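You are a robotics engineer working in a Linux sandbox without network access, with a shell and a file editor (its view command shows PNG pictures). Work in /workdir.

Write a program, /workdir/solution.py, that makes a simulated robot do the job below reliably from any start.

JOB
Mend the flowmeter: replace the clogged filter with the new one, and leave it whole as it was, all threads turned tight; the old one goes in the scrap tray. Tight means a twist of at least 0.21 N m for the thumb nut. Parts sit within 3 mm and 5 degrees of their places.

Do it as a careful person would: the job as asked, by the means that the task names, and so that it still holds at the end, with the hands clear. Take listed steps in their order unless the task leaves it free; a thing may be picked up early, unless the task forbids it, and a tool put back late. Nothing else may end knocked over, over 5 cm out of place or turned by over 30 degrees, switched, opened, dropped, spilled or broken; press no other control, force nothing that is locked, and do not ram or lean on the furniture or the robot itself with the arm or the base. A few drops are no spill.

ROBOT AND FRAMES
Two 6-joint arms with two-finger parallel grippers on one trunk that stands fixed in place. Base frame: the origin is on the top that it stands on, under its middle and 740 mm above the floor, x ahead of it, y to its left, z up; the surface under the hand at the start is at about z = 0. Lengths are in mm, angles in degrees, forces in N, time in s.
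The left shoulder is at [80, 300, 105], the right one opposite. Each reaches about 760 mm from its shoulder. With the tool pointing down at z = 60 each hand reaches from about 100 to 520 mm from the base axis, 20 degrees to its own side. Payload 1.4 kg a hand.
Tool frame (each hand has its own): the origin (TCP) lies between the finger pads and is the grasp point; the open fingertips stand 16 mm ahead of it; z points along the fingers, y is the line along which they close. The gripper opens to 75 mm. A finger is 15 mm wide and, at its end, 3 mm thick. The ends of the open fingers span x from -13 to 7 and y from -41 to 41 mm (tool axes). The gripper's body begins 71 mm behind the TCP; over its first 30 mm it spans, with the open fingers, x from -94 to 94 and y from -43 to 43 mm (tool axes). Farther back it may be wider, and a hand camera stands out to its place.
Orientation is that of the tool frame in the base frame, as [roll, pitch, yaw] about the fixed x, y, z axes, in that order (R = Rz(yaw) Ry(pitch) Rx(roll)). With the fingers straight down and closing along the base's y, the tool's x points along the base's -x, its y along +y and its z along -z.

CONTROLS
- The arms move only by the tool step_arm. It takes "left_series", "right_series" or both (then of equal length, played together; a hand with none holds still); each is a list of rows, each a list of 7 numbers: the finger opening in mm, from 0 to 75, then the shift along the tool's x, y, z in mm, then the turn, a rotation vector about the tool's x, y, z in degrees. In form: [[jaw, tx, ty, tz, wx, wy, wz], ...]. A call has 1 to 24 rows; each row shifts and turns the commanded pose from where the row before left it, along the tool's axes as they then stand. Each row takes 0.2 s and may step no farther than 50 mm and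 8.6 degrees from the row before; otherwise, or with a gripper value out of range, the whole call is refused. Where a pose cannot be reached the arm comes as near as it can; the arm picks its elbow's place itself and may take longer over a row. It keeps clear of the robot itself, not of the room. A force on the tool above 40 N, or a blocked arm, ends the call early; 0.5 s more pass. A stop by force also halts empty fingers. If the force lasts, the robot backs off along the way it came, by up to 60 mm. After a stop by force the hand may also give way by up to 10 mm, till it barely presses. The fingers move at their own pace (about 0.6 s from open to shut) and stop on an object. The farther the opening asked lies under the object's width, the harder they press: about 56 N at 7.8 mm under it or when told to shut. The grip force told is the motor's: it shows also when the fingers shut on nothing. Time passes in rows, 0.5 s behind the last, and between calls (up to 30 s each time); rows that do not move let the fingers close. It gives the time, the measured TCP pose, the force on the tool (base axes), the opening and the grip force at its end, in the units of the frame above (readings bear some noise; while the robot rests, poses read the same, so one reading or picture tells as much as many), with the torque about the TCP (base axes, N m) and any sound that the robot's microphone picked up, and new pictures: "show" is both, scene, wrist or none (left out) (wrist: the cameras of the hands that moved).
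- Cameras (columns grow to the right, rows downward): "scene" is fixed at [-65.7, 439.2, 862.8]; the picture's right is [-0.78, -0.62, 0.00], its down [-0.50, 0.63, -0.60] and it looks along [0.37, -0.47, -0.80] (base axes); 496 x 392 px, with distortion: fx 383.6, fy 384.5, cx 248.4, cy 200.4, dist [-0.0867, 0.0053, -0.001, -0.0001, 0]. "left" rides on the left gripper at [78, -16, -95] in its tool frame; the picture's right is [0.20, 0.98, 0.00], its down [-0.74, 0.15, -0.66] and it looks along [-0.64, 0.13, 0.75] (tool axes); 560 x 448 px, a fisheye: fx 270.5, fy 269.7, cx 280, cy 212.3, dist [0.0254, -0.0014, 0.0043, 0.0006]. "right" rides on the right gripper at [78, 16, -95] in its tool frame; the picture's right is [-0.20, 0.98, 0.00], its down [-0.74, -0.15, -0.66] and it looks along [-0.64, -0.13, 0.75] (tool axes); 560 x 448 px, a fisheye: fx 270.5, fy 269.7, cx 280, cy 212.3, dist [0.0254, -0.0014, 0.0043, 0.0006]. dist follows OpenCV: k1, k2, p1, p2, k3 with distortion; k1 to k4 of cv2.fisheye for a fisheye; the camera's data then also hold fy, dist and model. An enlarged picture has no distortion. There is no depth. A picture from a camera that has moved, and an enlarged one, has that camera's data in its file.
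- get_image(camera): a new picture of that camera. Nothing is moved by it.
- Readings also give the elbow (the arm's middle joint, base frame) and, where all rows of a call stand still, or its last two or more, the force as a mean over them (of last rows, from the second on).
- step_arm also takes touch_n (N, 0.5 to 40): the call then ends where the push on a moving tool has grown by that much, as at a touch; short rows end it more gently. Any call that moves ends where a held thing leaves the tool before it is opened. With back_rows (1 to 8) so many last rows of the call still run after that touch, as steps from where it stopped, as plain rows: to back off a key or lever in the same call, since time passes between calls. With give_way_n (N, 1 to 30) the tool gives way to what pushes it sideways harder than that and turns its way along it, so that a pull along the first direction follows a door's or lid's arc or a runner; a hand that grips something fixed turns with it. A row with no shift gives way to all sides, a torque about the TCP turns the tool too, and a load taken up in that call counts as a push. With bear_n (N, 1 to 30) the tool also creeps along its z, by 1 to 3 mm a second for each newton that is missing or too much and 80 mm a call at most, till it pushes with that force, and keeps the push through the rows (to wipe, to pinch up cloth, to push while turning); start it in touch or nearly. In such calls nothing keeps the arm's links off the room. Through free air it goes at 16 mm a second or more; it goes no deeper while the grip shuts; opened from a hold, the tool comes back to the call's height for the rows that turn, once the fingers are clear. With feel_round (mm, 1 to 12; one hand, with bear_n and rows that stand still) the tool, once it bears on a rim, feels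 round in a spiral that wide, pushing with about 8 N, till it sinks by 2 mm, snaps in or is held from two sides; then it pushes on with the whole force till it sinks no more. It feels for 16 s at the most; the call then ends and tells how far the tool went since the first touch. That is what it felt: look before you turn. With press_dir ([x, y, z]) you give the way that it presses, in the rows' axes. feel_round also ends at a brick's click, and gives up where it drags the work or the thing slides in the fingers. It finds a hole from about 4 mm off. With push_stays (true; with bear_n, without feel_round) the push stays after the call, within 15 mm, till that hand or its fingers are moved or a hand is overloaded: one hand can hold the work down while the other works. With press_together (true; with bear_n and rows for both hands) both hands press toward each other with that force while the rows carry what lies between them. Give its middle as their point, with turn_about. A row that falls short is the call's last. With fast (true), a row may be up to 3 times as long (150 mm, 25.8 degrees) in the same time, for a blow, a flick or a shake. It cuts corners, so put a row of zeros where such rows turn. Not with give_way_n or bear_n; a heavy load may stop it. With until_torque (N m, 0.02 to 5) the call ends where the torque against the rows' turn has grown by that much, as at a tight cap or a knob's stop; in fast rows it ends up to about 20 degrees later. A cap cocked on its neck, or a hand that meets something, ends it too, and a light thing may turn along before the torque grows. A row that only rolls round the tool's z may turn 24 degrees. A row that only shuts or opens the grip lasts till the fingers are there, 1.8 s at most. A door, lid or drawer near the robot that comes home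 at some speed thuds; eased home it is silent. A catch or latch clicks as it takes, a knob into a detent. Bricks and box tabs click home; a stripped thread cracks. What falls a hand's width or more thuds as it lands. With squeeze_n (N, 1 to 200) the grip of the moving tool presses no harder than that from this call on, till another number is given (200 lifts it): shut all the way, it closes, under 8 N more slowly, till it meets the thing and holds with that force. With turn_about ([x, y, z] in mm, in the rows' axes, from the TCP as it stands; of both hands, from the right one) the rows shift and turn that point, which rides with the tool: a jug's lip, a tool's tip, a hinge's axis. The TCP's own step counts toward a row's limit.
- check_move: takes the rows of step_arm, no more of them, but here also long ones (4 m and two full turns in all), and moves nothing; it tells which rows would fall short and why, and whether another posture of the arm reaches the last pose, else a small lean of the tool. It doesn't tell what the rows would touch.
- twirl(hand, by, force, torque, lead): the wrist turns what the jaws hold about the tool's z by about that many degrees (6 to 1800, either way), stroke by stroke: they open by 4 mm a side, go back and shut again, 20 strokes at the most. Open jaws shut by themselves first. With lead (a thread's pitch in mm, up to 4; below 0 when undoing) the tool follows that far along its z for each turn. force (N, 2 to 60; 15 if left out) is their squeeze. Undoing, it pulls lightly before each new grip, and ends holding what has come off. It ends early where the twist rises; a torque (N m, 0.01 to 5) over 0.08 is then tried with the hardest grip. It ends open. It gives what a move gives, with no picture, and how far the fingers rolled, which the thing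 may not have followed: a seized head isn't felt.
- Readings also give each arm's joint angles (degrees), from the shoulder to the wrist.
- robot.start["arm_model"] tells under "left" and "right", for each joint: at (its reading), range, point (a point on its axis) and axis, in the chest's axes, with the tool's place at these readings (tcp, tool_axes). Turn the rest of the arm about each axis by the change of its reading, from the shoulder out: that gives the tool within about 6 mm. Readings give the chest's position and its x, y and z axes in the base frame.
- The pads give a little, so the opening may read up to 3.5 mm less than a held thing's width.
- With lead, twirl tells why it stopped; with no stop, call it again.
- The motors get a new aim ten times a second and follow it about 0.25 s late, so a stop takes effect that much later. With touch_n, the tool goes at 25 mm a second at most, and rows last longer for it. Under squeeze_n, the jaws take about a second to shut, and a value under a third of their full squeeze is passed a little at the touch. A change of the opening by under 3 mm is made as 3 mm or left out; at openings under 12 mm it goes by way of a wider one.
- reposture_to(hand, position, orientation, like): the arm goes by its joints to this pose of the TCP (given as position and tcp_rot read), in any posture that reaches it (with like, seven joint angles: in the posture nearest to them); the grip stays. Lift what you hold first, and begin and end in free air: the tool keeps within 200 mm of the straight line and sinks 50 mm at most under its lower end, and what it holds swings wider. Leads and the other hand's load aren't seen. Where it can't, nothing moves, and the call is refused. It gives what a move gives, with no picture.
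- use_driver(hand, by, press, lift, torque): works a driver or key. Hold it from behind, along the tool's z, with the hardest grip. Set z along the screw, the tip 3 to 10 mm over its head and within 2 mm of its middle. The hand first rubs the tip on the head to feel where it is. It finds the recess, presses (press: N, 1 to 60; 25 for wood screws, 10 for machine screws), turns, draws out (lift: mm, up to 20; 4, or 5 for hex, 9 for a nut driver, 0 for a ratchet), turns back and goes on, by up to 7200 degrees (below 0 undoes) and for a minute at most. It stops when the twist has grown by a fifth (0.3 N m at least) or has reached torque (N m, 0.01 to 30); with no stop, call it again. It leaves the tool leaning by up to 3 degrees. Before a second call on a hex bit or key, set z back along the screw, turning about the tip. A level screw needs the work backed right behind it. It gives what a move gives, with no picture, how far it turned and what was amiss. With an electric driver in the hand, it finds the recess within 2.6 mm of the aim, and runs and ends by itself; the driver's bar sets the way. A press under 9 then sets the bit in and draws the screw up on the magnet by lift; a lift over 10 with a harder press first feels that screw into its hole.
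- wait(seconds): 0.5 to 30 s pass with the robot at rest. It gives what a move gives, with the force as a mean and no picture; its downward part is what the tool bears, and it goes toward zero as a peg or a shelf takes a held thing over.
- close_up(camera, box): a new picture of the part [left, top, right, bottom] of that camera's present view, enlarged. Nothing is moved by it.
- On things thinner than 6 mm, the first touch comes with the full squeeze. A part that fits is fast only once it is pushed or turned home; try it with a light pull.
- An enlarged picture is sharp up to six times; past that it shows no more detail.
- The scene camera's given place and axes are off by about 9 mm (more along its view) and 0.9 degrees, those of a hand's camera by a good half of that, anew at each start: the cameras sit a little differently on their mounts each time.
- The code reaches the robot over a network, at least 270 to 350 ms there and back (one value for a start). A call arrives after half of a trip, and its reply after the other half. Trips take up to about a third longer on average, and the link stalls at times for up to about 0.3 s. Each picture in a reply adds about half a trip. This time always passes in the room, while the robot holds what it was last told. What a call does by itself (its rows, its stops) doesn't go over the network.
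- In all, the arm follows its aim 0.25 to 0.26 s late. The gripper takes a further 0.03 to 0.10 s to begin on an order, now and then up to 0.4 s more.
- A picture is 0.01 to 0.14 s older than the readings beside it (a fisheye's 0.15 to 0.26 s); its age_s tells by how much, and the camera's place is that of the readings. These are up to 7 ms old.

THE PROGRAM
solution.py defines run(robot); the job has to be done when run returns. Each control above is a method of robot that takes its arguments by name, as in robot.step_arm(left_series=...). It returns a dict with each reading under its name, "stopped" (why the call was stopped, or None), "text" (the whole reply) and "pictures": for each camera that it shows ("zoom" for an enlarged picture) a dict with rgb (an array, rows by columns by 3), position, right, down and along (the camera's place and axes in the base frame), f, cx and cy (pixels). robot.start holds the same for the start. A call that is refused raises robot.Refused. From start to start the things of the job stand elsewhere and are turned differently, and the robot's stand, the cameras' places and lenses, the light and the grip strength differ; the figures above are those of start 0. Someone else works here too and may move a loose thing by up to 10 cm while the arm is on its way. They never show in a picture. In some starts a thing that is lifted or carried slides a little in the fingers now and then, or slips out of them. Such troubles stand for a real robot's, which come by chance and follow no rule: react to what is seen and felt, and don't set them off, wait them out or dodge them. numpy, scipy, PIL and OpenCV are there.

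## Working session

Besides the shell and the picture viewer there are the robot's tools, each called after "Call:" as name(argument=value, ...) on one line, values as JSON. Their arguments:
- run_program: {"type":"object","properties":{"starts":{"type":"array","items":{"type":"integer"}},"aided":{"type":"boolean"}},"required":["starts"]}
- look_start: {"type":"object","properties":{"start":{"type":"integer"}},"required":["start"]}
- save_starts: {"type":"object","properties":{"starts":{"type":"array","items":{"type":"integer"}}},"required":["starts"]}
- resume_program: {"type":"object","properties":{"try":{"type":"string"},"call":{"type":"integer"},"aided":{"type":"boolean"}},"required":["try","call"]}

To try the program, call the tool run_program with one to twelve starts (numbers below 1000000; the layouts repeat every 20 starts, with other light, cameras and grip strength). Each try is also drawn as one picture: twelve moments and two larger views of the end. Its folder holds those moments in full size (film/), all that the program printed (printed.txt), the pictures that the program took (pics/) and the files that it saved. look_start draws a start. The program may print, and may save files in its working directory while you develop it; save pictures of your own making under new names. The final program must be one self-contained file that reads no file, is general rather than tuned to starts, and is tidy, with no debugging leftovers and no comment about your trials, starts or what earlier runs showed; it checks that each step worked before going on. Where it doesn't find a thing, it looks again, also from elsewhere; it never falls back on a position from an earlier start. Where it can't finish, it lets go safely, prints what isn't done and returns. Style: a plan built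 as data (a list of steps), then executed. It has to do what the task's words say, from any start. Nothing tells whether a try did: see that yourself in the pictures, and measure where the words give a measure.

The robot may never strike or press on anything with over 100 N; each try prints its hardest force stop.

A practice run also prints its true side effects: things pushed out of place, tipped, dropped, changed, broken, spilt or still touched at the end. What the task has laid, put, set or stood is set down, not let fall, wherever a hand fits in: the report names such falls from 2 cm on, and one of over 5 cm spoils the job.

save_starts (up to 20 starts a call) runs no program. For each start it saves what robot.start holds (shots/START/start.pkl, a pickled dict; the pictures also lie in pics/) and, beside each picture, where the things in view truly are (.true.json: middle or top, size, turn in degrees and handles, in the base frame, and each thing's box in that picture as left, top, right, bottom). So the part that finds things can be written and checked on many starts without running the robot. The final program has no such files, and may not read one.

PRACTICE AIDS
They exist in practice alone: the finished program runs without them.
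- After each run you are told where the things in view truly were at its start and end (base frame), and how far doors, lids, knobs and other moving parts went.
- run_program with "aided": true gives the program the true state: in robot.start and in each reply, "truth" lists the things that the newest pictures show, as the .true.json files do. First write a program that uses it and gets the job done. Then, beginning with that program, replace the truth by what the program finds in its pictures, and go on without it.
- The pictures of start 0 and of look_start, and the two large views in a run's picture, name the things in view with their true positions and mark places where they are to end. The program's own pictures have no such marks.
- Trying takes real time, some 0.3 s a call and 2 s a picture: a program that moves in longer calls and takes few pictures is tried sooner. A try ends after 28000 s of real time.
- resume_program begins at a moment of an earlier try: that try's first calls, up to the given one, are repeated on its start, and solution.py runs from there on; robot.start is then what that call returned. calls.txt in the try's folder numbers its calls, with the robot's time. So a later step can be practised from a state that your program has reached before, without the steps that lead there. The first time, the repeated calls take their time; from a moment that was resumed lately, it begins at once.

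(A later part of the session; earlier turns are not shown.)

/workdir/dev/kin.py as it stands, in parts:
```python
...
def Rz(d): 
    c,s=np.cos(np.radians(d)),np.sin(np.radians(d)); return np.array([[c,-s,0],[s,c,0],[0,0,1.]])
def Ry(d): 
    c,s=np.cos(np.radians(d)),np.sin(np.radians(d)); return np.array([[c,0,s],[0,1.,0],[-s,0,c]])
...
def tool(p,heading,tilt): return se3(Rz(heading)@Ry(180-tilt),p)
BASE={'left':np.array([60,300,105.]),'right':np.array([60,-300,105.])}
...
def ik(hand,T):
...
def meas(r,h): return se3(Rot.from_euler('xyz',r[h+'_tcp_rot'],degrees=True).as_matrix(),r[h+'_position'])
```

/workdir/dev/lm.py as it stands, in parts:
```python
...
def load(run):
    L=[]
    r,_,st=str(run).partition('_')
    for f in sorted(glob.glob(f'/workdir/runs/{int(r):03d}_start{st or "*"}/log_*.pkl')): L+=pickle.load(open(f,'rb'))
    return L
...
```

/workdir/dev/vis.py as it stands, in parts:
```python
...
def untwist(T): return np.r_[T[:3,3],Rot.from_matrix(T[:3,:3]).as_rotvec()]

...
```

Call:
run_program(starts=[5], aided=true)

```text
start 5: the program crashed; ended at 41 s after 33 calls; force stops 0; side effects: fm nut is still touched; picture: runs/008_start5/film.png
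truly, at the start (base frame, mm): new filter middle [320.0, 380.0, 14.0], turned -163.0 degrees; flow straightener middle [260.0, 150.0, 91.0], turned -90.0 degrees; inlet nozzle middle [277.0, 150.0, 93.0], turned -90.0 degrees; thumb nut middle [328.0, 150.0, 70.0], turned -90.0 degrees; thumb nut middle [226.0, 209.0, 70.0], turned -90.0 degrees; thumb nut middle [226.0, 91.0, 70.0], turned -90.0 degrees; scrap top [168.0, -100.0, 4.0], turned -113.0 degrees; notebook middle [540.0, -380.0, 7.0], turned -104.0 degrees; leaflet middle [536.0, 126.0, 133.0], turned -92.0 degrees; calculator middle [590.0, -190.0, 10.0], turned -84.0 degrees; scrap tray middle [168.0, -100.0, 20.0], turned -113.0 degrees; carton middle [580.0, 620.0, 40.0], turned -85.0 degrees
truly, at the end (base frame, mm): new filter middle [320.0, 380.0, 14.0], turned -163.0 degrees; flow straightener middle [260.0, 150.0, 91.0], turned -90.0 degrees; inlet nozzle middle [277.0, 150.0, 93.0], turned -90.0 degrees; thumb nut middle [328.0, 150.0, 70.0], turned -90.0 degrees; thumb nut middle [226.0, 209.0, 70.0], turned -89.0 degrees; thumb nut middle [226.0, 91.0, 70.0], turned -90.0 degrees; scrap top [168.0, -100.0, 4.0], turned -113.0 degrees; notebook middle [540.0, -380.0, 7.0], turned -104.0 degrees; calculator middle [590.0, -190.0, 10.0], turned -84.0 degrees; leaflet middle [536.0, 126.0, 133.0], turned -92.0 degrees; scrap tray middle [168.0, -100.0, 20.0], turned -113.0 degrees
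mount [ 84.4 -17.7 -93.7] 0.89
look share 0.84 n 195 search 40 [-0.5 -0.7  0.5 -2.4 -1.4 -0.4]
look share 0.86 n 209 search 6 [ 0.   0.5  0.  -0.2  0.   0. ]
look share 0.80 n 207 search 6 [-0.3  0.1  0.1 -0.   0.   0.1]
look share 0.89 n 230 search 6 [-0.1 -0.   0.1  0.1 -0.  -0.1]
settle [3.3, 1.8, 0.6]
settle [2.2, 1.5, 0.5]
around 26.6 rt23 [-31.8  66.1  82.4] F [0.9, 0.1, -0.3] [-0.01, 0.01, -0.04] gap 38.1 0.1 None
grip 28.2 rt25 [-32.   66.1  82.4] F [1.5, 0.1, 0.5] [0.01, 0.17, -0.06] gap 26.2 15.9 None
  t 29.2 rt28 [-32.4  66.1  82.2] F [3.1, -0.3, 0.0] [-0.03, 0.0, -0.28] gap 26.6 16.9 None
  t 30.3 rt30 [-32.5  65.7  82.1] F [1.8, -1.2, 0.4] [0.06, 0.18, -0.16] gap 26.9 18.9 None
  t 31.5 rt32 [-33.4  65.   82.2] F [3.8, -1.4, 0.3] [0.1, 0.22, -0.04] gap 27.2 19.6 None
  t 32.5 rt35 [-33.7  64.5  82.1] F [2.6, -1.1, 0.0] [0.02, 0.17, -0.2] gap 27.2 20.0 None
turned 34.5 rt39 [-35.1  61.1  82.5] F [1.2, -0.5, 0.2] [0.08, -0.13, -0.16] gap 26.6 15.4 None
(array([-34.,  59.,  70.]), -89.0, 0) ["left hand out of reach, approached as far as the arm can: row 6 (row 6: the arm would meet the robot's body; short by 1.0 mm and 7.0 degrees)"]
grip 40.2 rt46 [-32.6  62.6  82.8] F [-2.6, -2.3, -0.6] [-0.07, -0.02, 0.23] gap 26.9 15.9 None
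Traceback (most recent call last):
  File "solution.py", line 15, in run
    A.send(A.rows([A.joints(gp(at,z,h,tilt)) for h in np.linspace(h0+16*(k==0),h1,16)[1:]])); A.show('turned'); A.zoom(np.r_[at,72],60)
    ~~~~~~^^^^^^^^^^^^^^^^^^^^^^^^^^^^^^^^^^^^^^^^^^^^^^^^^^^^^^^^^^^^^^^^^^^^^^^^^^^^^^^^^^
  File "/workdir/dev/hand.py", line 55, in send
    s.r=s.robot.step_arm(**{s.side+'_series':rows[k:k+24]},**kw)
        ~~~~~~~~~~~~~~~~^^^^^^^^^^^^^^^^^^^^^^^^^^^^^^^^^^^^^^^^
Refused: row 1 steps farther than a row can; nothing moved
```

```bash
cd /workdir; cat > solution.py <<'E'
import sys; sys.path.insert(0,'/workdir/dev')
from hand import *
import re
def run(robot):
    out=[]
    for side in ('left',):
      cmd=meas(robot.start,side)
      for az in (0,-60):
       for z in ((20,83,130) if az==0 else (83,)):
        for r in (150,170,190,215,240,270):
            for tilt in (0,10,20,28,35,45):
                res=[]
                for sg in (1,-1):
                    p=BASE[side]*[1,1,0]+Rz(az)@[r,0,z]
                    P=[tool(BASE[side]*[1,1,0]+Rz(az)@[300,0,z],az+sg*90,tilt)]+[tool(p,az+sg*a,tilt) for a in range(90,-1,-5)]
                    rows=[];C=cmd
                    for N in P: D=untwist(inv(C)@N); C=N; rows.append([40,*map(float,D[:3]),*map(float,np.degrees(D[3:]))])
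                    t=robot.check_move(**{side+'_series':rows})['text']
                    m=re.search(r'\(row (\d+): ([^;]*);',t)
                    res.append((sg*(90-5*(int(m.group(1))-2)),m.group(2)[:28]) if m else None)
                    out.append((side,az,z,r,tilt,sg,res[-1]))
                    if not m: break
    pickle.dump(out,open('self.pkl','wb'))
E
```

```text
(no output)
```

Call:
run_program(starts=[5])

```text
start 5: the program ran to its end; ended at 59 s after 193 calls; force stops 0; side effects: none; picture: runs/009_start5/film.png
truly, at the start (base frame, mm): new filter middle [320.0, 380.0, 14.0], turned -163.0 degrees; flow straightener middle [260.0, 150.0, 91.0], turned -90.0 degrees; inlet nozzle middle [277.0, 150.0, 93.0], turned -90.0 degrees; thumb nut middle [328.0, 150.0, 70.0], turned -90.0 degrees; thumb nut middle [226.0, 209.0, 70.0], turned -90.0 degrees; thumb nut middle [226.0, 91.0, 70.0], turned -90.0 degrees; scrap top [168.0, -100.0, 4.0], turned -113.0 degrees; notebook middle [540.0, -380.0, 7.0], turned -104.0 degrees; leaflet middle [536.0, 126.0, 133.0], turned -92.0 degrees; calculator middle [590.0, -190.0, 10.0], turned -84.0 degrees; scrap tray middle [168.0, -100.0, 20.0], turned -113.0 degrees; carton middle [580.0, 620.0, 40.0], turned -85.0 degrees
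truly, at the end (base frame, mm): new filter middle [320.0, 380.0, 14.0], turned -163.0 degrees; flow straightener middle [260.0, 150.0, 91.0], turned -90.0 degrees; inlet nozzle middle [277.0, 150.0, 93.0], turned -90.0 degrees; thumb nut middle [328.0, 150.0, 70.0], turned -90.0 degrees; thumb nut middle [226.0, 209.0, 70.0], turned -90.0 degrees; thumb nut middle [226.0, 91.0, 70.0], turned -90.0 degrees; scrap top [168.0, -100.0, 4.0], turned -113.0 degrees; notebook middle [540.0, -380.0, 7.0], turned -104.0 degrees; leaflet middle [536.0, 126.0, 133.0], turned -92.0 degrees; calculator middle [590.0, -190.0, 10.0], turned -84.0 degrees; scrap tray middle [168.0, -100.0, 20.0], turned -113.0 degrees; carton middle [580.0, 620.0, 40.0], turned -85.0 degrees
```

```bash
cd /workdir; cat > dev/t8.py <<'E'
import sys,pickle,glob; sys.path.insert(0,'dev')
from kin import *
np.set_printoptions(precision=1,suppress=True,linewidth=200)
out=pickle.load(open(sorted(glob.glob('runs/*/self.pkl'))[-1],'rb'))
for side,az,z,r,tilt,sg,res in out:
    if res:
        T=tool(BASE[side]*[1,1,0]+Rz(az)@[r,0,z],az+res[0],tilt); q=ik(side,T); cam=(T@[78,-16,-95,1])[:3]-BASE[side]; cam=Rz(-q[0])@cam
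        u=Ry(q[1]).T@(cam-[20,0,0])
        print(az,z,r,tilt,res[0],res[1][-10:],'cam',cam,'d_upper %.0f'%np.hypot(u[0],u[1]),'along %.0f'%u[2],q[1:3])
E
python3 dev/t8.py | head -70
```

```text
0 20 150 0 5  the robot cam [ 73.2 -24.2  10. ] d_upper 59 along -2 [-12.4 140.1]
0 20 150 0 -30  the robot cam [71.  33.6 10. ] d_upper 62 along -2 [-13.5 141. ]
0 20 150 10 10  the robot cam [ 60.4 -32.9  -5. ] d_upper 48 along -21 [-23.9 146.6]
0 20 150 10 -30  the robot cam [59.7 35.5 -5. ] d_upper 49 along -21 [-24.  146.7]
0 20 150 20 15  the robot cam [ 53.2 -41.3 -22.4] d_upper 43 along -38 [-35.9 152.9]
0 20 150 20 -30  the robot cam [ 52.5  36.1 -22.4] d_upper 39 along -37 [-34.5 152.1]
0 20 150 28 15  the robot cam [ 48.4 -40.6 -37.7] d_upper 41 along -47 [-46.2 157.7]
0 20 150 28 -30  the robot cam [ 50.3  35.  -37.7] d_upper 35 along -48 [-42.7 156.3]
0 20 150 35 30  the robot cam [ 74.2 -54.  -51.9] d_upper 54 along -75 [-49.1 159.6]
0 20 150 35 -45  the robot cam [ 77.5  47.6 -51.9] d_upper 49 along -77 [-40.3 156.3]
0 20 150 45 90  (1 is at  cam [204.9 -23.1 -73. ] d_upper 177 along -92 [ -6.2 141.6]
0 20 150 45 -90  (1 is at  cam [177.2  39.  -73. ] d_upper 153 along -89 [ -6.2 141.6]
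0 20 170 10 5  the robot cam [ 78.3 -24.6  -5. ] d_upper 59 along -23 [-18.5 143.4]
0 20 170 10 -25  the robot cam [77.8 27.5 -5. ] d_upper 60 along -23 [-18.5 143.4]
0 20 170 20 10  the robot cam [ 69.2 -32.9 -22.4] d_upper 46 along -44 [-29.9 150.5]
0 20 170 20 -25  the robot cam [ 68.6  27.3 -22.4] d_upper 42 along -43 [-28.9 149.8]
0 20 170 28 10  the robot cam [ 62.8 -32.3 -37.7] d_upper 33 along -56 [-39.7 156. ]
0 20 170 28 -25  the robot cam [ 64.   25.8 -37.7] d_upper 29 along -57 [-37.3 154.8]
0 20 170 35 20  the robot cam [ 73.  -43.4 -51.9] d_upper 43 along -74 [-46.3 159.8]
0 20 170 35 -35  the robot cam [ 76.3  35.5 -51.9] d_upper 37 along -76 [-39.9 157.1]
0 20 170 45 90  (1 is at  cam [221.2 -24.7 -73. ] d_upper 199 along -83 [ -2.9 138.4]
0 20 170 45 -90  (1 is at  cam [192.7  39.2 -73. ] d_upper 173 along -82 [ -2.9 138.4]
0 20 190 20 0  the robot cam [ 84.2 -16.  -22.4] d_upper 52 along -47 [-24.2 147.7]
0 20 190 20 -20  the robot cam [ 85.7  18.6 -22.4] d_upper 55 along -47 [-23.6 147.1]
0 20 190 28 5  the robot cam [ 78.9 -24.  -37.7] d_upper 37 along -64 [-33.4 153.8]
0 20 190 28 -20  the robot cam [ 79.7  16.9 -37.7] d_upper 35 along -64 [-31.8 152.9]
0 20 190 35 5  the robot cam [ 74.4 -23.3 -51.9] d_upper 24 along -75 [-41.9 159.3]
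0 20 190 35 -15  the robot cam [ 72.8   6.9 -51.9] d_upper 9 along -74 [-40.4 158.5]
0 20 190 45 90  (1 is at  cam [238.2 -26.  -73. ] d_upper 220 along -71 [  0.5 134.8]
0 20 190 45 -90  (1 is at  cam [209.   39.3 -73. ] d_upper 194 along -71 [  0.5 134.8]
0 20 215 45 90  (1 is at  cam [260.  -27.3 -73. ] d_upper 247 along -53 [  4.7 130.1]
0 20 215 45 -90  (1 is at  cam [230.3  39.2 -73. ] d_upper 219 along -56 [  4.7 130.1]
0 83 150 20 5  the robot cam [ 46.3 -24.7  40.6] d_upper 52 along 16 [-38.  139.3]
0 83 150 20 -25  the robot cam [48.8 27.9 40.6] d_upper 55 along 15 [-36.9 138.7]
0 83 150 28 10  the robot cam [ 43.1 -32.9  25.3] d_upper 47 along 0 [-46.9 143.6]
0 83 150 28 -30  the robot cam [50.3 35.  25.3] d_upper 53 along -2 [-43.5 142.1]
0 83 150 35 15  the robot cam [ 46.8 -39.   11.1] d_upper 46 along -15 [-54.  147.1]
0 83 150 35 -30  the robot cam [50.9 32.  11.1] d_upper 43 along -16 [-49.  145.2]
0 83 150 45 90  (1 is at  cam [204.9 -23.1 -10. ] d_upper 180 along -50 [-12.6 131.2]
0 83 150 45 -90  (1 is at  cam [177.2  39.  -10. ] d_upper 156 along -44 [-12.6 131.2]
0 83 170 20 0  the robot cam [ 64.2 -16.   40.6] d_upper 61 along 10 [-32.8 137.3]
0 83 170 20 -15  the robot cam [64.  10.3 40.6] d_upper 60 along 11 [-32.4 137. ]
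0 83 170 28 5  the robot cam [ 59.  -24.3  25.3] d_upper 52 along -7 [-41.7 142.3]
0 83 170 28 -25  the robot cam [64.  25.8 25.3] d_upper 56 along -8 [-39.3 141.1]
0 83 170 35 10  the robot cam [ 59.3 -31.   11.1] d_upper 46 along -23 [-49.3 146.5]
0 83 170 35 -25  the robot cam [62.2 22.9 11.1] d_upper 44 along -22 [-45.6 145. ]
0 83 170 45 90  (1 is at  cam [221.2 -24.7 -10. ] d_upper 199 along -42 [ -9.2 128.2]
0 83 170 45 -90  (1 is at  cam [192.7  39.2 -10. ] d_upper 173 along -37 [ -9.2 128.2]
0 83 190 28 0  the robot cam [ 76.5 -16.   25.3] d_upper 63 along -13 [-36.3 140.5]
0 83 190 28 -15  the robot cam [77.   8.8 25.3] d_upper 62 along -12 [-35.4 140. ]
0 83 190 35 5  the robot cam [ 74.4 -23.3  11.1] d_upper 52 along -30 [-44.  145.4]
0 83 190 35 -20  the robot cam [76.3 14.2 11.1] d_upper 51 along -29 [-41.6 144.2]
0 83 190 45 90  (1 is at  cam [238.2 -26.  -10. ] d_upper 218 along -31 [ -5.6 125. ]
0 83 190 45 -90  (1 is at  cam [209.   39.3 -10. ] d_upper 191 along -28 [ -5.6 125. ]
0 83 215 45 90  (1 is at  cam [260.  -27.3 -10. ] d_upper 241 along -15 [ -1.2 120.5]
0 83 215 45 -90  (1 is at  cam [230.3  39.2 -10. ] d_upper 214 along -14 [ -1.2 120.5]
0 130 150 28 90  (1 is at  cam [189.3 -67.8  72.3] d_upper 196 along -2 [-23.7 122. ]
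0 130 150 28 -90  (1 is at  cam [158.3  75.9  72.3] d_upper 173 along 11 [-23.7 122. ]
0 130 150 35 90  (1 is at  cam [197.9 -49.   58.1] d_upper 193 along -8 [-20.5 121.8]
0 130 150 35 -90  (1 is at  cam [168.2  60.8  58.1] d_upper 170 along 3 [-20.5 121.8]
0 130 150 45 90  (1 is at  cam [204.9 -23.1  37. ] d_upper 190 along -10 [-14.4 121.7]
0 130 150 45 -90  (1 is at  cam [177.2  39.   37. ] d_upper 166 along -3 [-14.4 121.7]
0 130 170 35 90  (1 is at  cam [214.6 -50.5  58.1] d_upper 209 along 0 [-16.6 119.1]
0 130 170 35 -90  (1 is at  cam [184.4  61.   58.1] d_upper 185 along 9 [-16.6 119.1]
0 130 170 45 90  (1 is at  cam [221.2 -24.7  37. ] d_upper 206 along -2 [-11.  118.9]
0 130 170 45 -90  (1 is at  cam [192.7  39.2  37. ] d_upper 181 along 3 [-11.  118.9]
0 130 190 45 90  (1 is at  cam [238.2 -26.   37. ] d_upper 223 along 8 [ -7.5 115.7]
0 130 190 45 -90  (1 is at  cam [209.   39.3  37. ] d_upper 196 along 12 [ -7.5 115.7]
0 130 215 45 90  (1 is at  cam [260.  -27.3  37. ] d_upper 243 along 24 [ -3.  111.4]
0 130 215 45 -90  (1 is at  cam [230.3  39.2  37. ] d_upper 216 along 26 [ -3.  111.4]
```

```bash
cd /workdir; ls . dev runs; cat dev/kin.py
```

```text
.:
dev
pics
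runs
shots
solution.py
start0
view

dev:
__pycache__
cal.pkl
dbg.py
dims.py
hand.py
kin.py
lm.py
models.py
mont.py
survey.py
t1.py
t2.py
t3.py
t4.py
t5.py
t6.py
t7.py
t8.py
tc8.pkl
vis.py
x.py

runs:
002_start1
003_start8
004_start8
005_start8
006_start0
006_start5
006_start7
007_start5
008_start5
009_start5
import numpy as np
from scipy.spatial.transform import Rotation as Rot
def rv(v): return Rot.from_rotvec(v).as_matrix()
def se3(R=None,p=None):
    T=np.eye(4)
    if R is not None: T[:3,:3]=R
    if p is not None: T[:3,3]=p
    return T
def inv(T): return se3(T[:3,:3].T,-T[:3,:3].T@T[:3,3])
def Rz(d): 
    c,s=np.cos(np.radians(d)),np.sin(np.radians(d)); return np.array([[c,-s,0],[s,c,0],[0,0,1.]])
def Ry(d): 
    c,s=np.cos(np.radians(d)),np.sin(np.radians(d)); return np.array([[c,0,s],[0,1.,0],[-s,0,c]])
def Rx(d): 
    c,s=np.cos(np.radians(d)),np.sin(np.radians(d)); return np.array([[1.,0,0],[0,c,-s],[0,s,c]])
def tool(p,heading,tilt): return se3(Rz(heading)@Ry(180-tilt),p)
BASE={'left':np.array([60,300,105.]),'right':np.array([60,-300,105.])}
# canonical joints: a (yaw, ccw), b (shoulder), c (elbow), d (wrist pitch), e (wrist yaw, 0=straight), f (roll)
LO=np.array([-148,-88,2,-88,-88,-118.]); HI=np.array([148,118,175,88,88,118.])
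def canon(hand,j):
    s=1 if hand=='right' else -1
    return np.array([s*j[0],j[1],j[3],j[4],s*(j[5]-90),s*j[6]])
def fk(hand,q):
    R=Rz(q[0]); p=BASE[hand]+R[:,0]*20
    R=R@Ry(q[1]); p=p+R[:,2]*264
    R=R@Ry(q[2]); p=p+R@[-60,0,245]
    R=R@Ry(q[3]); p=p+R[:,2]*74
    R=R@Rx(q[4])@Rz(q[5]); p=p+R@[44,0,166.3]
    return se3(R,p)
def ik(hand,T):
    R=T[:3,:3]; w=T[:3,3]-R@[44,0,166.3]-BASE[hand]
    a=np.degrees(np.arctan2(w[1],w[0])); w=Rz(-a)@w; M=Rz(-a)@R
    e=np.degrees(np.arcsin(np.clip(-M[1,2],-1,1))); s=np.degrees(np.arctan2(M[0,2],M[2,2]))%360
    N=(Ry(s)@Rx(e)).T@M; f=np.degrees(np.arctan2(N[1,0],N[0,0]))
    u=w-Ry(s)[:,2]*74-[20,0,0]; L2=np.hypot(60,245); D=np.hypot(u[0],u[2])
    k=(D*D-264**2-L2**2)/(2*264*L2)
    if abs(k)>1: return None
    g=np.arccos(k); b=np.degrees(np.arctan2(u[0],u[2])-np.arctan2(L2*np.sin(g),264+L2*np.cos(g)))
    c=np.degrees(g+np.arctan2(60,245))
    return np.array([a,b,c,s-b-c,e,f])
def margin(hand,T):
    q=ik(hand,T)
    if q is None: return -99
    return min((q-LO).min(),(HI-q).min(),(q[2]-25)/2)
def meas(r,h): return se3(Rot.from_euler('xyz',r[h+'_tcp_rot'],degrees=True).as_matrix(),r[h+'_position'])
```

```bash
cd /workdir; cat dev/vis.py; cat dev/models.py
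```

```text
import cv2
import numpy as np
from scipy.ndimage import gaussian_filter1d
from scipy.spatial import ConvexHull
from kin import *

GREEN, BLUE, METAL, BRASS, YELLOW, TEAL, BLACK, RED, DIRT, ANY = range(10)
PAINT = np.array([[95,165,135],[80,130,200],[185,182,186],[185,155,70],[225,195,65],[25,105,105],[52,52,50],[170,40,35],[110,85,55],[128,128,128]],float)

SHADE=16
DARK=(BLACK,TEAL,DIRT)
def tint(rgb):
    c=np.log(rgb+14.0)
    return np.stack([c[...,0]-c[...,1],c[...,2]-c[...,1],c.mean(-1)],-1)

def unit(v): return v/np.maximum(np.linalg.norm(v,axis=-1,keepdims=True),1e-9)
def apply(T,X): return X@T[:3,:3].T+T[:3,3]
def twist(v): return se3(rv(v[3:]),v[:3])
def untwist(T): return np.r_[T[:3,3],Rot.from_matrix(T[:3,:3]).as_rotvec()]

class Picture:
    def __init__(s,d):
        s.img=np.asarray(d['rgb'],np.float32)
        s.size=np.array(s.img.shape[1::-1])
        s.f=np.array([d['f'],d.get('fy',d['f'])]); s.c=np.array([d['cx'],d['cy']])+CO
        s.fisheye=d.get('model')=='fisheye'
        s.k=np.asarray(d.get('dist',np.zeros(5)),float)
        U,_,V=np.linalg.svd(np.array([d['right'],d['down'],d['along']]).T)
        s.pose=se3(U@V,d['position'])
    def project(s,X):
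        k=s.k
        if s.fisheye:
            r=np.maximum(np.hypot(X[...,0],X[...,1]),1e-9); t=np.arctan2(r,X[...,2]); u=np.minimum(t*t,2.0)
            xy=X[...,:2]*(t*(1+u*(k[0]+u*(k[1]+u*(k[2]+u*k[3]))))/r)[...,None]
        else:
            xy=X[...,:2]/np.maximum(X[...,2:],1e-3); x,y=xy[...,0],xy[...,1]; u=np.minimum(x*x+y*y,2.0)
            xy=xy*(1+u*(k[0]+u*(k[1]+u*k[4])))[...,None]+np.stack([2*k[2]*x*y+k[3]*(u+2*x*x),k[2]*(u+2*y*y)+2*k[3]*x*y],-1)
        return xy*s.f+s.c
    def rays(s,uv):
        m=(np.asarray(uv,float)-s.c)/s.f
        for _ in range(6):
            if s.fisheye:
                t=np.maximum(np.linalg.norm(m,axis=-1,keepdims=True),1e-9); d=np.concatenate([m*np.sin(t)/t,np.cos(t)],-1)
            else: d=np.concatenate([m,np.ones_like(m[...,:1])],-1)
            m=m+np.clip((uv-s.project(d))/s.f,-.3,.3)*(0.85 if s.fisheye else 1)
        return unit(d)
    def inside(s,uv,pad=3):
        ok=((uv>pad)&(uv<s.size-1-pad)).all(-1)
        return ok&(np.linalg.norm((uv-s.c)/s.f,axis=-1)<1.04) if s.fisheye else ok
    def colours(s,uv):
        m=np.asarray(uv,np.float32); m2=m.reshape(-1,m.shape[-2],2)
        return cv2.remap(s.img,m2[...,0],m2[...,1],cv2.INTER_LINEAR,borderMode=cv2.BORDER_REPLICATE).reshape(*m.shape[:-1],3)
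CO=-0.5

class Round:
    def __init__(s,r,z0,z1,paint,at=(0,0),edges=True,shaded=False):
        s.r,s.z0,s.z1,s.paint,s.at,s.edges,s.shaded=r,z0,z1,paint,np.array(at,float),edges,shaded
    def hit(s,o,d):
        m=o[:2]-s.at; a=(d[:,:2]**2).sum(1)+1e-12; b=d[:,:2]@m; q=b*b-a*(m@m-s.r**2); w=np.sqrt(np.maximum(q,0))
        dz=np.where(abs(d[:,2])<1e-9,1e-9,d[:,2]); u,v=(s.z0-o[2])/dz,(s.z1-o[2])/dz
        wall,cap=(-b-w)/a,np.minimum(u,v)
        t0=np.maximum(wall,cap); t1=np.minimum((-b+w)/a,np.maximum(u,v))
        return np.where((q>0)&(t0<t1)&(t0>0),t0,np.inf),wall>cap
    def outline(s,eye,gap):
        a=np.linspace(0,2*np.pi,int(np.clip(2*np.pi*s.r/gap,12,240)),endpoint=False); n=np.c_[np.cos(a),np.sin(a)]
        m=eye[:2]-s.at; front=n@m>s.r; X=[];D=[]
        for z,seen in ((s.z0,eye[2]<s.z0),(s.z1,eye[2]>s.z1)):
            k=front|seen
            X.append(np.c_[s.at+s.r*n,np.full(len(a),z)][k]); D.append(np.c_[-n[:,1],n[:,0],0*a][k])
        if m@m>s.r**2:
            n=int((s.z1-s.z0)/gap); z=s.z0+(np.arange(n)+.5)/max(n,1)*(s.z1-s.z0)
            for side in (-1,1):
                b=np.arctan2(m[1],m[0])+side*np.arccos(s.r/np.linalg.norm(m))
                X.append(np.c_[np.tile(s.at+s.r*np.array([np.cos(b),np.sin(b)]),(n,1)),z]); D.append(np.tile([0,0,1.],(n,1)))
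        return np.vstack(X),np.vstack(D)

class Block:
    def __init__(s,corners,paint,edges=True,shaded=False):
        s.v=np.array(corners,float); s.paint=paint; s.edges=edges; s.shaded=shaded; h=ConvexHull(s.v)
        s.faces=h.equations; s.wall=s.faces[:,2]<.9
        s.links=np.array([(i,j,*np.delete(h.simplices[i],k)) for i in range(len(h.simplices)) for k,j in enumerate(h.neighbors[i]) if i<j])
    def hit(s,o,d):
        num=-(s.faces[:,:3]@o+s.faces[:,3]); den=d@s.faces[:,:3].T; t=num/np.where(abs(den)<1e-9,1e-9,den)
        entry=np.where(den<=-1e-9,t,-np.inf); t0=entry.max(1); t1=np.where(den>-1e-9,t,np.inf).min(1)
        return np.where((t0<t1)&(t0>0),t0,np.inf),s.wall[entry.argmax(1)]
    def outline(s,eye,gap):
        seen=(s.faces[:,:3]@eye+s.faces[:,3]>0)*(1+(s.wall&s.shaded)); X=[np.zeros((0,3))];D=[np.zeros((0,3))]
        for _,_,i,j in s.links[seen[s.links[:,0]]!=seen[s.links[:,1]]]:
            e=s.v[j]-s.v[i]; n=int(np.linalg.norm(e)/gap+.5)
            X.append(s.v[i]+np.outer((np.arange(n)+.5)/max(n,1),e)); D.append(np.tile(unit(e),(n,1)))
        return np.vstack(X),np.vstack(D)

def cast(bodies,rays):
    depth=np.full(len(rays),np.inf); paint=np.full(len(rays),GREEN)
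    for solids,T in bodies:
        o=inv(T)[:3,3]; d=rays@T[:3,:3]
        for b in solids:
            t,wall=b.hit(o,d); k=t<depth; depth[k]=t[k]; paint[k]=b.paint+SHADE*(wall[k]&b.shaded)
    return depth,paint

def contour(pic,solids,T,others,px=5,clear=2.5):
    eye=inv(T)[:3,3]; gap=px*max(np.linalg.norm(eye),60)/pic.f[0]
    parts=[(b,*b.outline(eye,gap)) for b in solids if b.edges]
    X=np.vstack([p[1] for p in parts]); D=np.vstack([p[2] for p in parts]); own=np.concatenate([np.full(len(p[1]),p[0].paint) for p in parts])
    Y=apply(T,X); uv=pic.project(Y); t=unit(pic.project(apply(T,X+.05*D))-uv); n=np.c_[-t[:,1],t[:,0]]
    k=pic.inside(uv,5)&(Y[:,2]>5)
    X,Y,uv,n,own=X[k],Y[k],uv[k],n[k],own[k]
    probe=uv+np.array([-clear,-.4,.4,clear,0])[:,None,None]*n
    depth,paint=cast([(solids,T)]+others,pic.rays(probe.reshape(-1,2)))
    depth,(aa,a,b,bb,_)=depth.reshape(5,-1),paint.reshape(5,-1)
    k=(depth[4]>np.linalg.norm(Y,axis=1)-2.5)&(a!=b)&(paint.reshape(5,-1)!=ANY).all(0)&((a%SHADE==own)|(b%SHADE==own))
    k&=((aa==a)|((a==b+SHADE)&(aa==BLUE)))&((bb==b)|((b==a+SHADE)&(bb==BLUE)))
    return X[k],uv[k],n[k],a[k],b[k]

def profiles(pic,uv,n,reach):
    s=np.arange(-reach-4,reach+4.01,.5); t=np.c_[n[:,1],-n[:,0]]
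    at=uv[:,None]+s[None,:,None]*n[:,None]
    return s,sum(pic.colours(at+k*t[:,None]) for k in (-1.5,-.5,.5,1.5))/4,pic.inside(at,1)

def response(rgb,a,b):
    d=tint(PAINT[b%SHADE])-tint(PAINT[a%SHADE]); d[:,2]*=np.isin(a%SHADE,DARK)|np.isin(b%SHADE,DARK)
    d[:,2]+=.45*((a==b+SHADE)*1-(b==a+SHADE))
    g=gaussian_filter1d(tint(rgb),2.4,axis=1,order=1,mode='nearest')*7.5
    along=np.einsum('nsk,nk->ns',g,d)/(d*d).sum(1)[:,None]
    off=np.linalg.norm((g-along[...,None]*d[:,None])[...,:2],axis=-1)/np.linalg.norm(d,axis=1)[:,None]
    return along-.4*off

def sharpen(s,rgb,i):
    rows=np.arange(len(i))[:,None]; w=rgb[rows,np.clip(i[:,None]+np.arange(-6,7),0,len(s)-1)]
    lo,hi=w[:,:3].mean(1),w[:,-3:].mean(1); d=hi-lo
    v=np.einsum('nsk,nk->ns',w-lo[:,None],d)/((d*d).sum(1)[:,None]+1e-6)
    return s[i]+(.5-np.clip(v[:,2:-2],-.2,1.2)).sum(1)*.5

def measure(pic,uv,n,a,b,reach):
    s,rgb,ok=profiles(pic,uv,n,reach); R=response(rgb,a,b)*ok
    peak=(R>=np.roll(R,1,1))&(R>=np.roll(R,-1,1))&(abs(s)<=reach)
    i=np.argmax(np.minimum(R,1.0)*peak*np.exp(-.5*(s/(.7*reach))**2),1)
    strength=R[np.arange(len(i)),i]*peak[np.arange(len(i)),i]
    return sharpen(s,rgb,i),strength>.22

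def best_shift(pic,uv,n,a,b,reach):
    s,rgb,ok=profiles(pic,uv,n,reach*1.3); R=gaussian_filter1d(np.clip(response(rgb,a,b)-.1,0,.6)*ok,2+reach/6,axis=1)
    g=np.linspace(-reach,reach,41); G=np.stack(np.meshgrid(g,g),-1).reshape(-1,2); G=G[np.hypot(*G.T)<=reach]
    i=np.clip(np.round((G@n.T-s[0])*2).astype(int),0,len(s)-1)
    return G[np.argmax(R[np.arange(len(n)),i].sum(1)*(1-.25*(G*G).sum(1)/reach**2))]

def jacobian(pic,T,X,n):
    J=np.zeros((len(X),6)); uv=pic.project(apply(T,X))
    for k,h in enumerate((1e-2,)*3+(1e-4,)*3):
        J[:,k]=((pic.project(apply(T@twist(np.eye(6)[k]*h),X))-uv)*n).sum(1)/h
    return J

def fit(pic,solids,T0,others,info,search=12,dbg=None):
    """T0: body in camera. info: prior information of the body-frame twist."""
    T=T0.copy(); scale=max(pic.f[0]/270,1)**.5
    X,uv,n,a,b=contour(pic,solids,T,others)
    if len(X)<12: return None
    if search>6:
        m=uv.mean(0); u,v=pic.rays(np.array([m,m+best_shift(pic,uv,n,a,b,search)]))
        T=se3(rv(np.cross(u,v)))@T
    for reach in [r for r in (12,8) if r<search*.6]+[5,4,3,2.5]:
        X,uv,n,a,b=contour(pic,solids,T,others)
        if len(X)<12: return None
        e,ok=measure(pic,uv,n,a,b,reach); J=jacobian(pic,T,X,n)
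        x0=untwist(inv(T0)@T); x=np.zeros(6); sigma=1.2 if reach>3 else .8
        for c in (reach/2,reach/3,reach/4,reach/4):
            w=ok/(1+((e-J@x)/c)**2)**2/sigma**2; H=J.T@(J*w[:,None])
            x=np.linalg.solve(H+info,J.T@(w*e)-info@x0)
        T=T@twist(x)
    r=e-J@x; good=ok&(abs(r)<1.0*scale)
    if dbg is not None: dbg.update(uv=uv,n=n,e=e,ok=ok,good=good,X=X,r=r,a=a,b=b)
    return dict(T=T,H=H,share=good.mean(),count=int(good.sum()),rms=float(np.sqrt(np.mean(r[good]**2))) if good.any() else 9)

def prior(mm,deg): return np.diag(1/np.r_[np.broadcast_to(mm,3),np.radians(np.broadcast_to(deg,3))]**2)
from vis import *
def box(xs,ys,zs): return [(x,y,z) for x in xs for y in ys for z in zs]
def hand_model(gap):
    tip=[(7,0,16),(7,2.72,16),(-5.6,0,16),(-5.6,2.45,16)]
    mid=[(7.1,0,-11.2),(7.1,7.5,-11.2),(-28.8,.75,-11.2),(-28.8,4.5,-11.2)]
    top=[(7.3,3,-54),(7.3,25.1,-54),(-65.2,1.9,-54),(-65.2,15,-54)]
    return [Block([(x,s*(gap/2+.16+y),z) for x,y,z in c],BLACK) for s in (-1,1) for c in (tip+mid,mid+top)]+[Block(box((-94,10),(-75,75),(-52,-95)),ANY,False)]
STUDS=[68*np.array([np.cos(a),np.sin(a)]) for a in np.radians([0,120,240])]
BODY=[Block([(sx*x,sy*y,z) for sx in(-1,1) for sy in(-1,1) for x,y,z in ((90.6,90.6,0),(95,90.6,4.4),(90.6,95,4.4),(95,90.6,45.6),(90.6,95,45.6),(90.6,90.6,50))],BLUE),
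      Round(89.85,50,56,METAL,shaded=True),
      Block(box((-18,18),(-122,122),(0,5)),ANY,False),Block(box((90,130),(-18,18),(6,44)),ANY,False),Block(box((-95.5,-90),(-80,80),(11,36)),ANY,False)]+[Round(4,56,85,ANY,s,False) for s in STUDS]
def nut(at=(0,0),z=0): return [Round(13.98,z+5,z+15.7,BRASS,at),Round(12,z,z+5,ANY,at,False)]
def nozzle(z=0): return [Round(29,z,z+74,METAL,shaded=True)]+[Round(14,z,z+6,METAL,s,False) for s in STUDS]
WHOLE=BODY+nozzle(56)+[b for s in STUDS for b in nut(s,62)]
```

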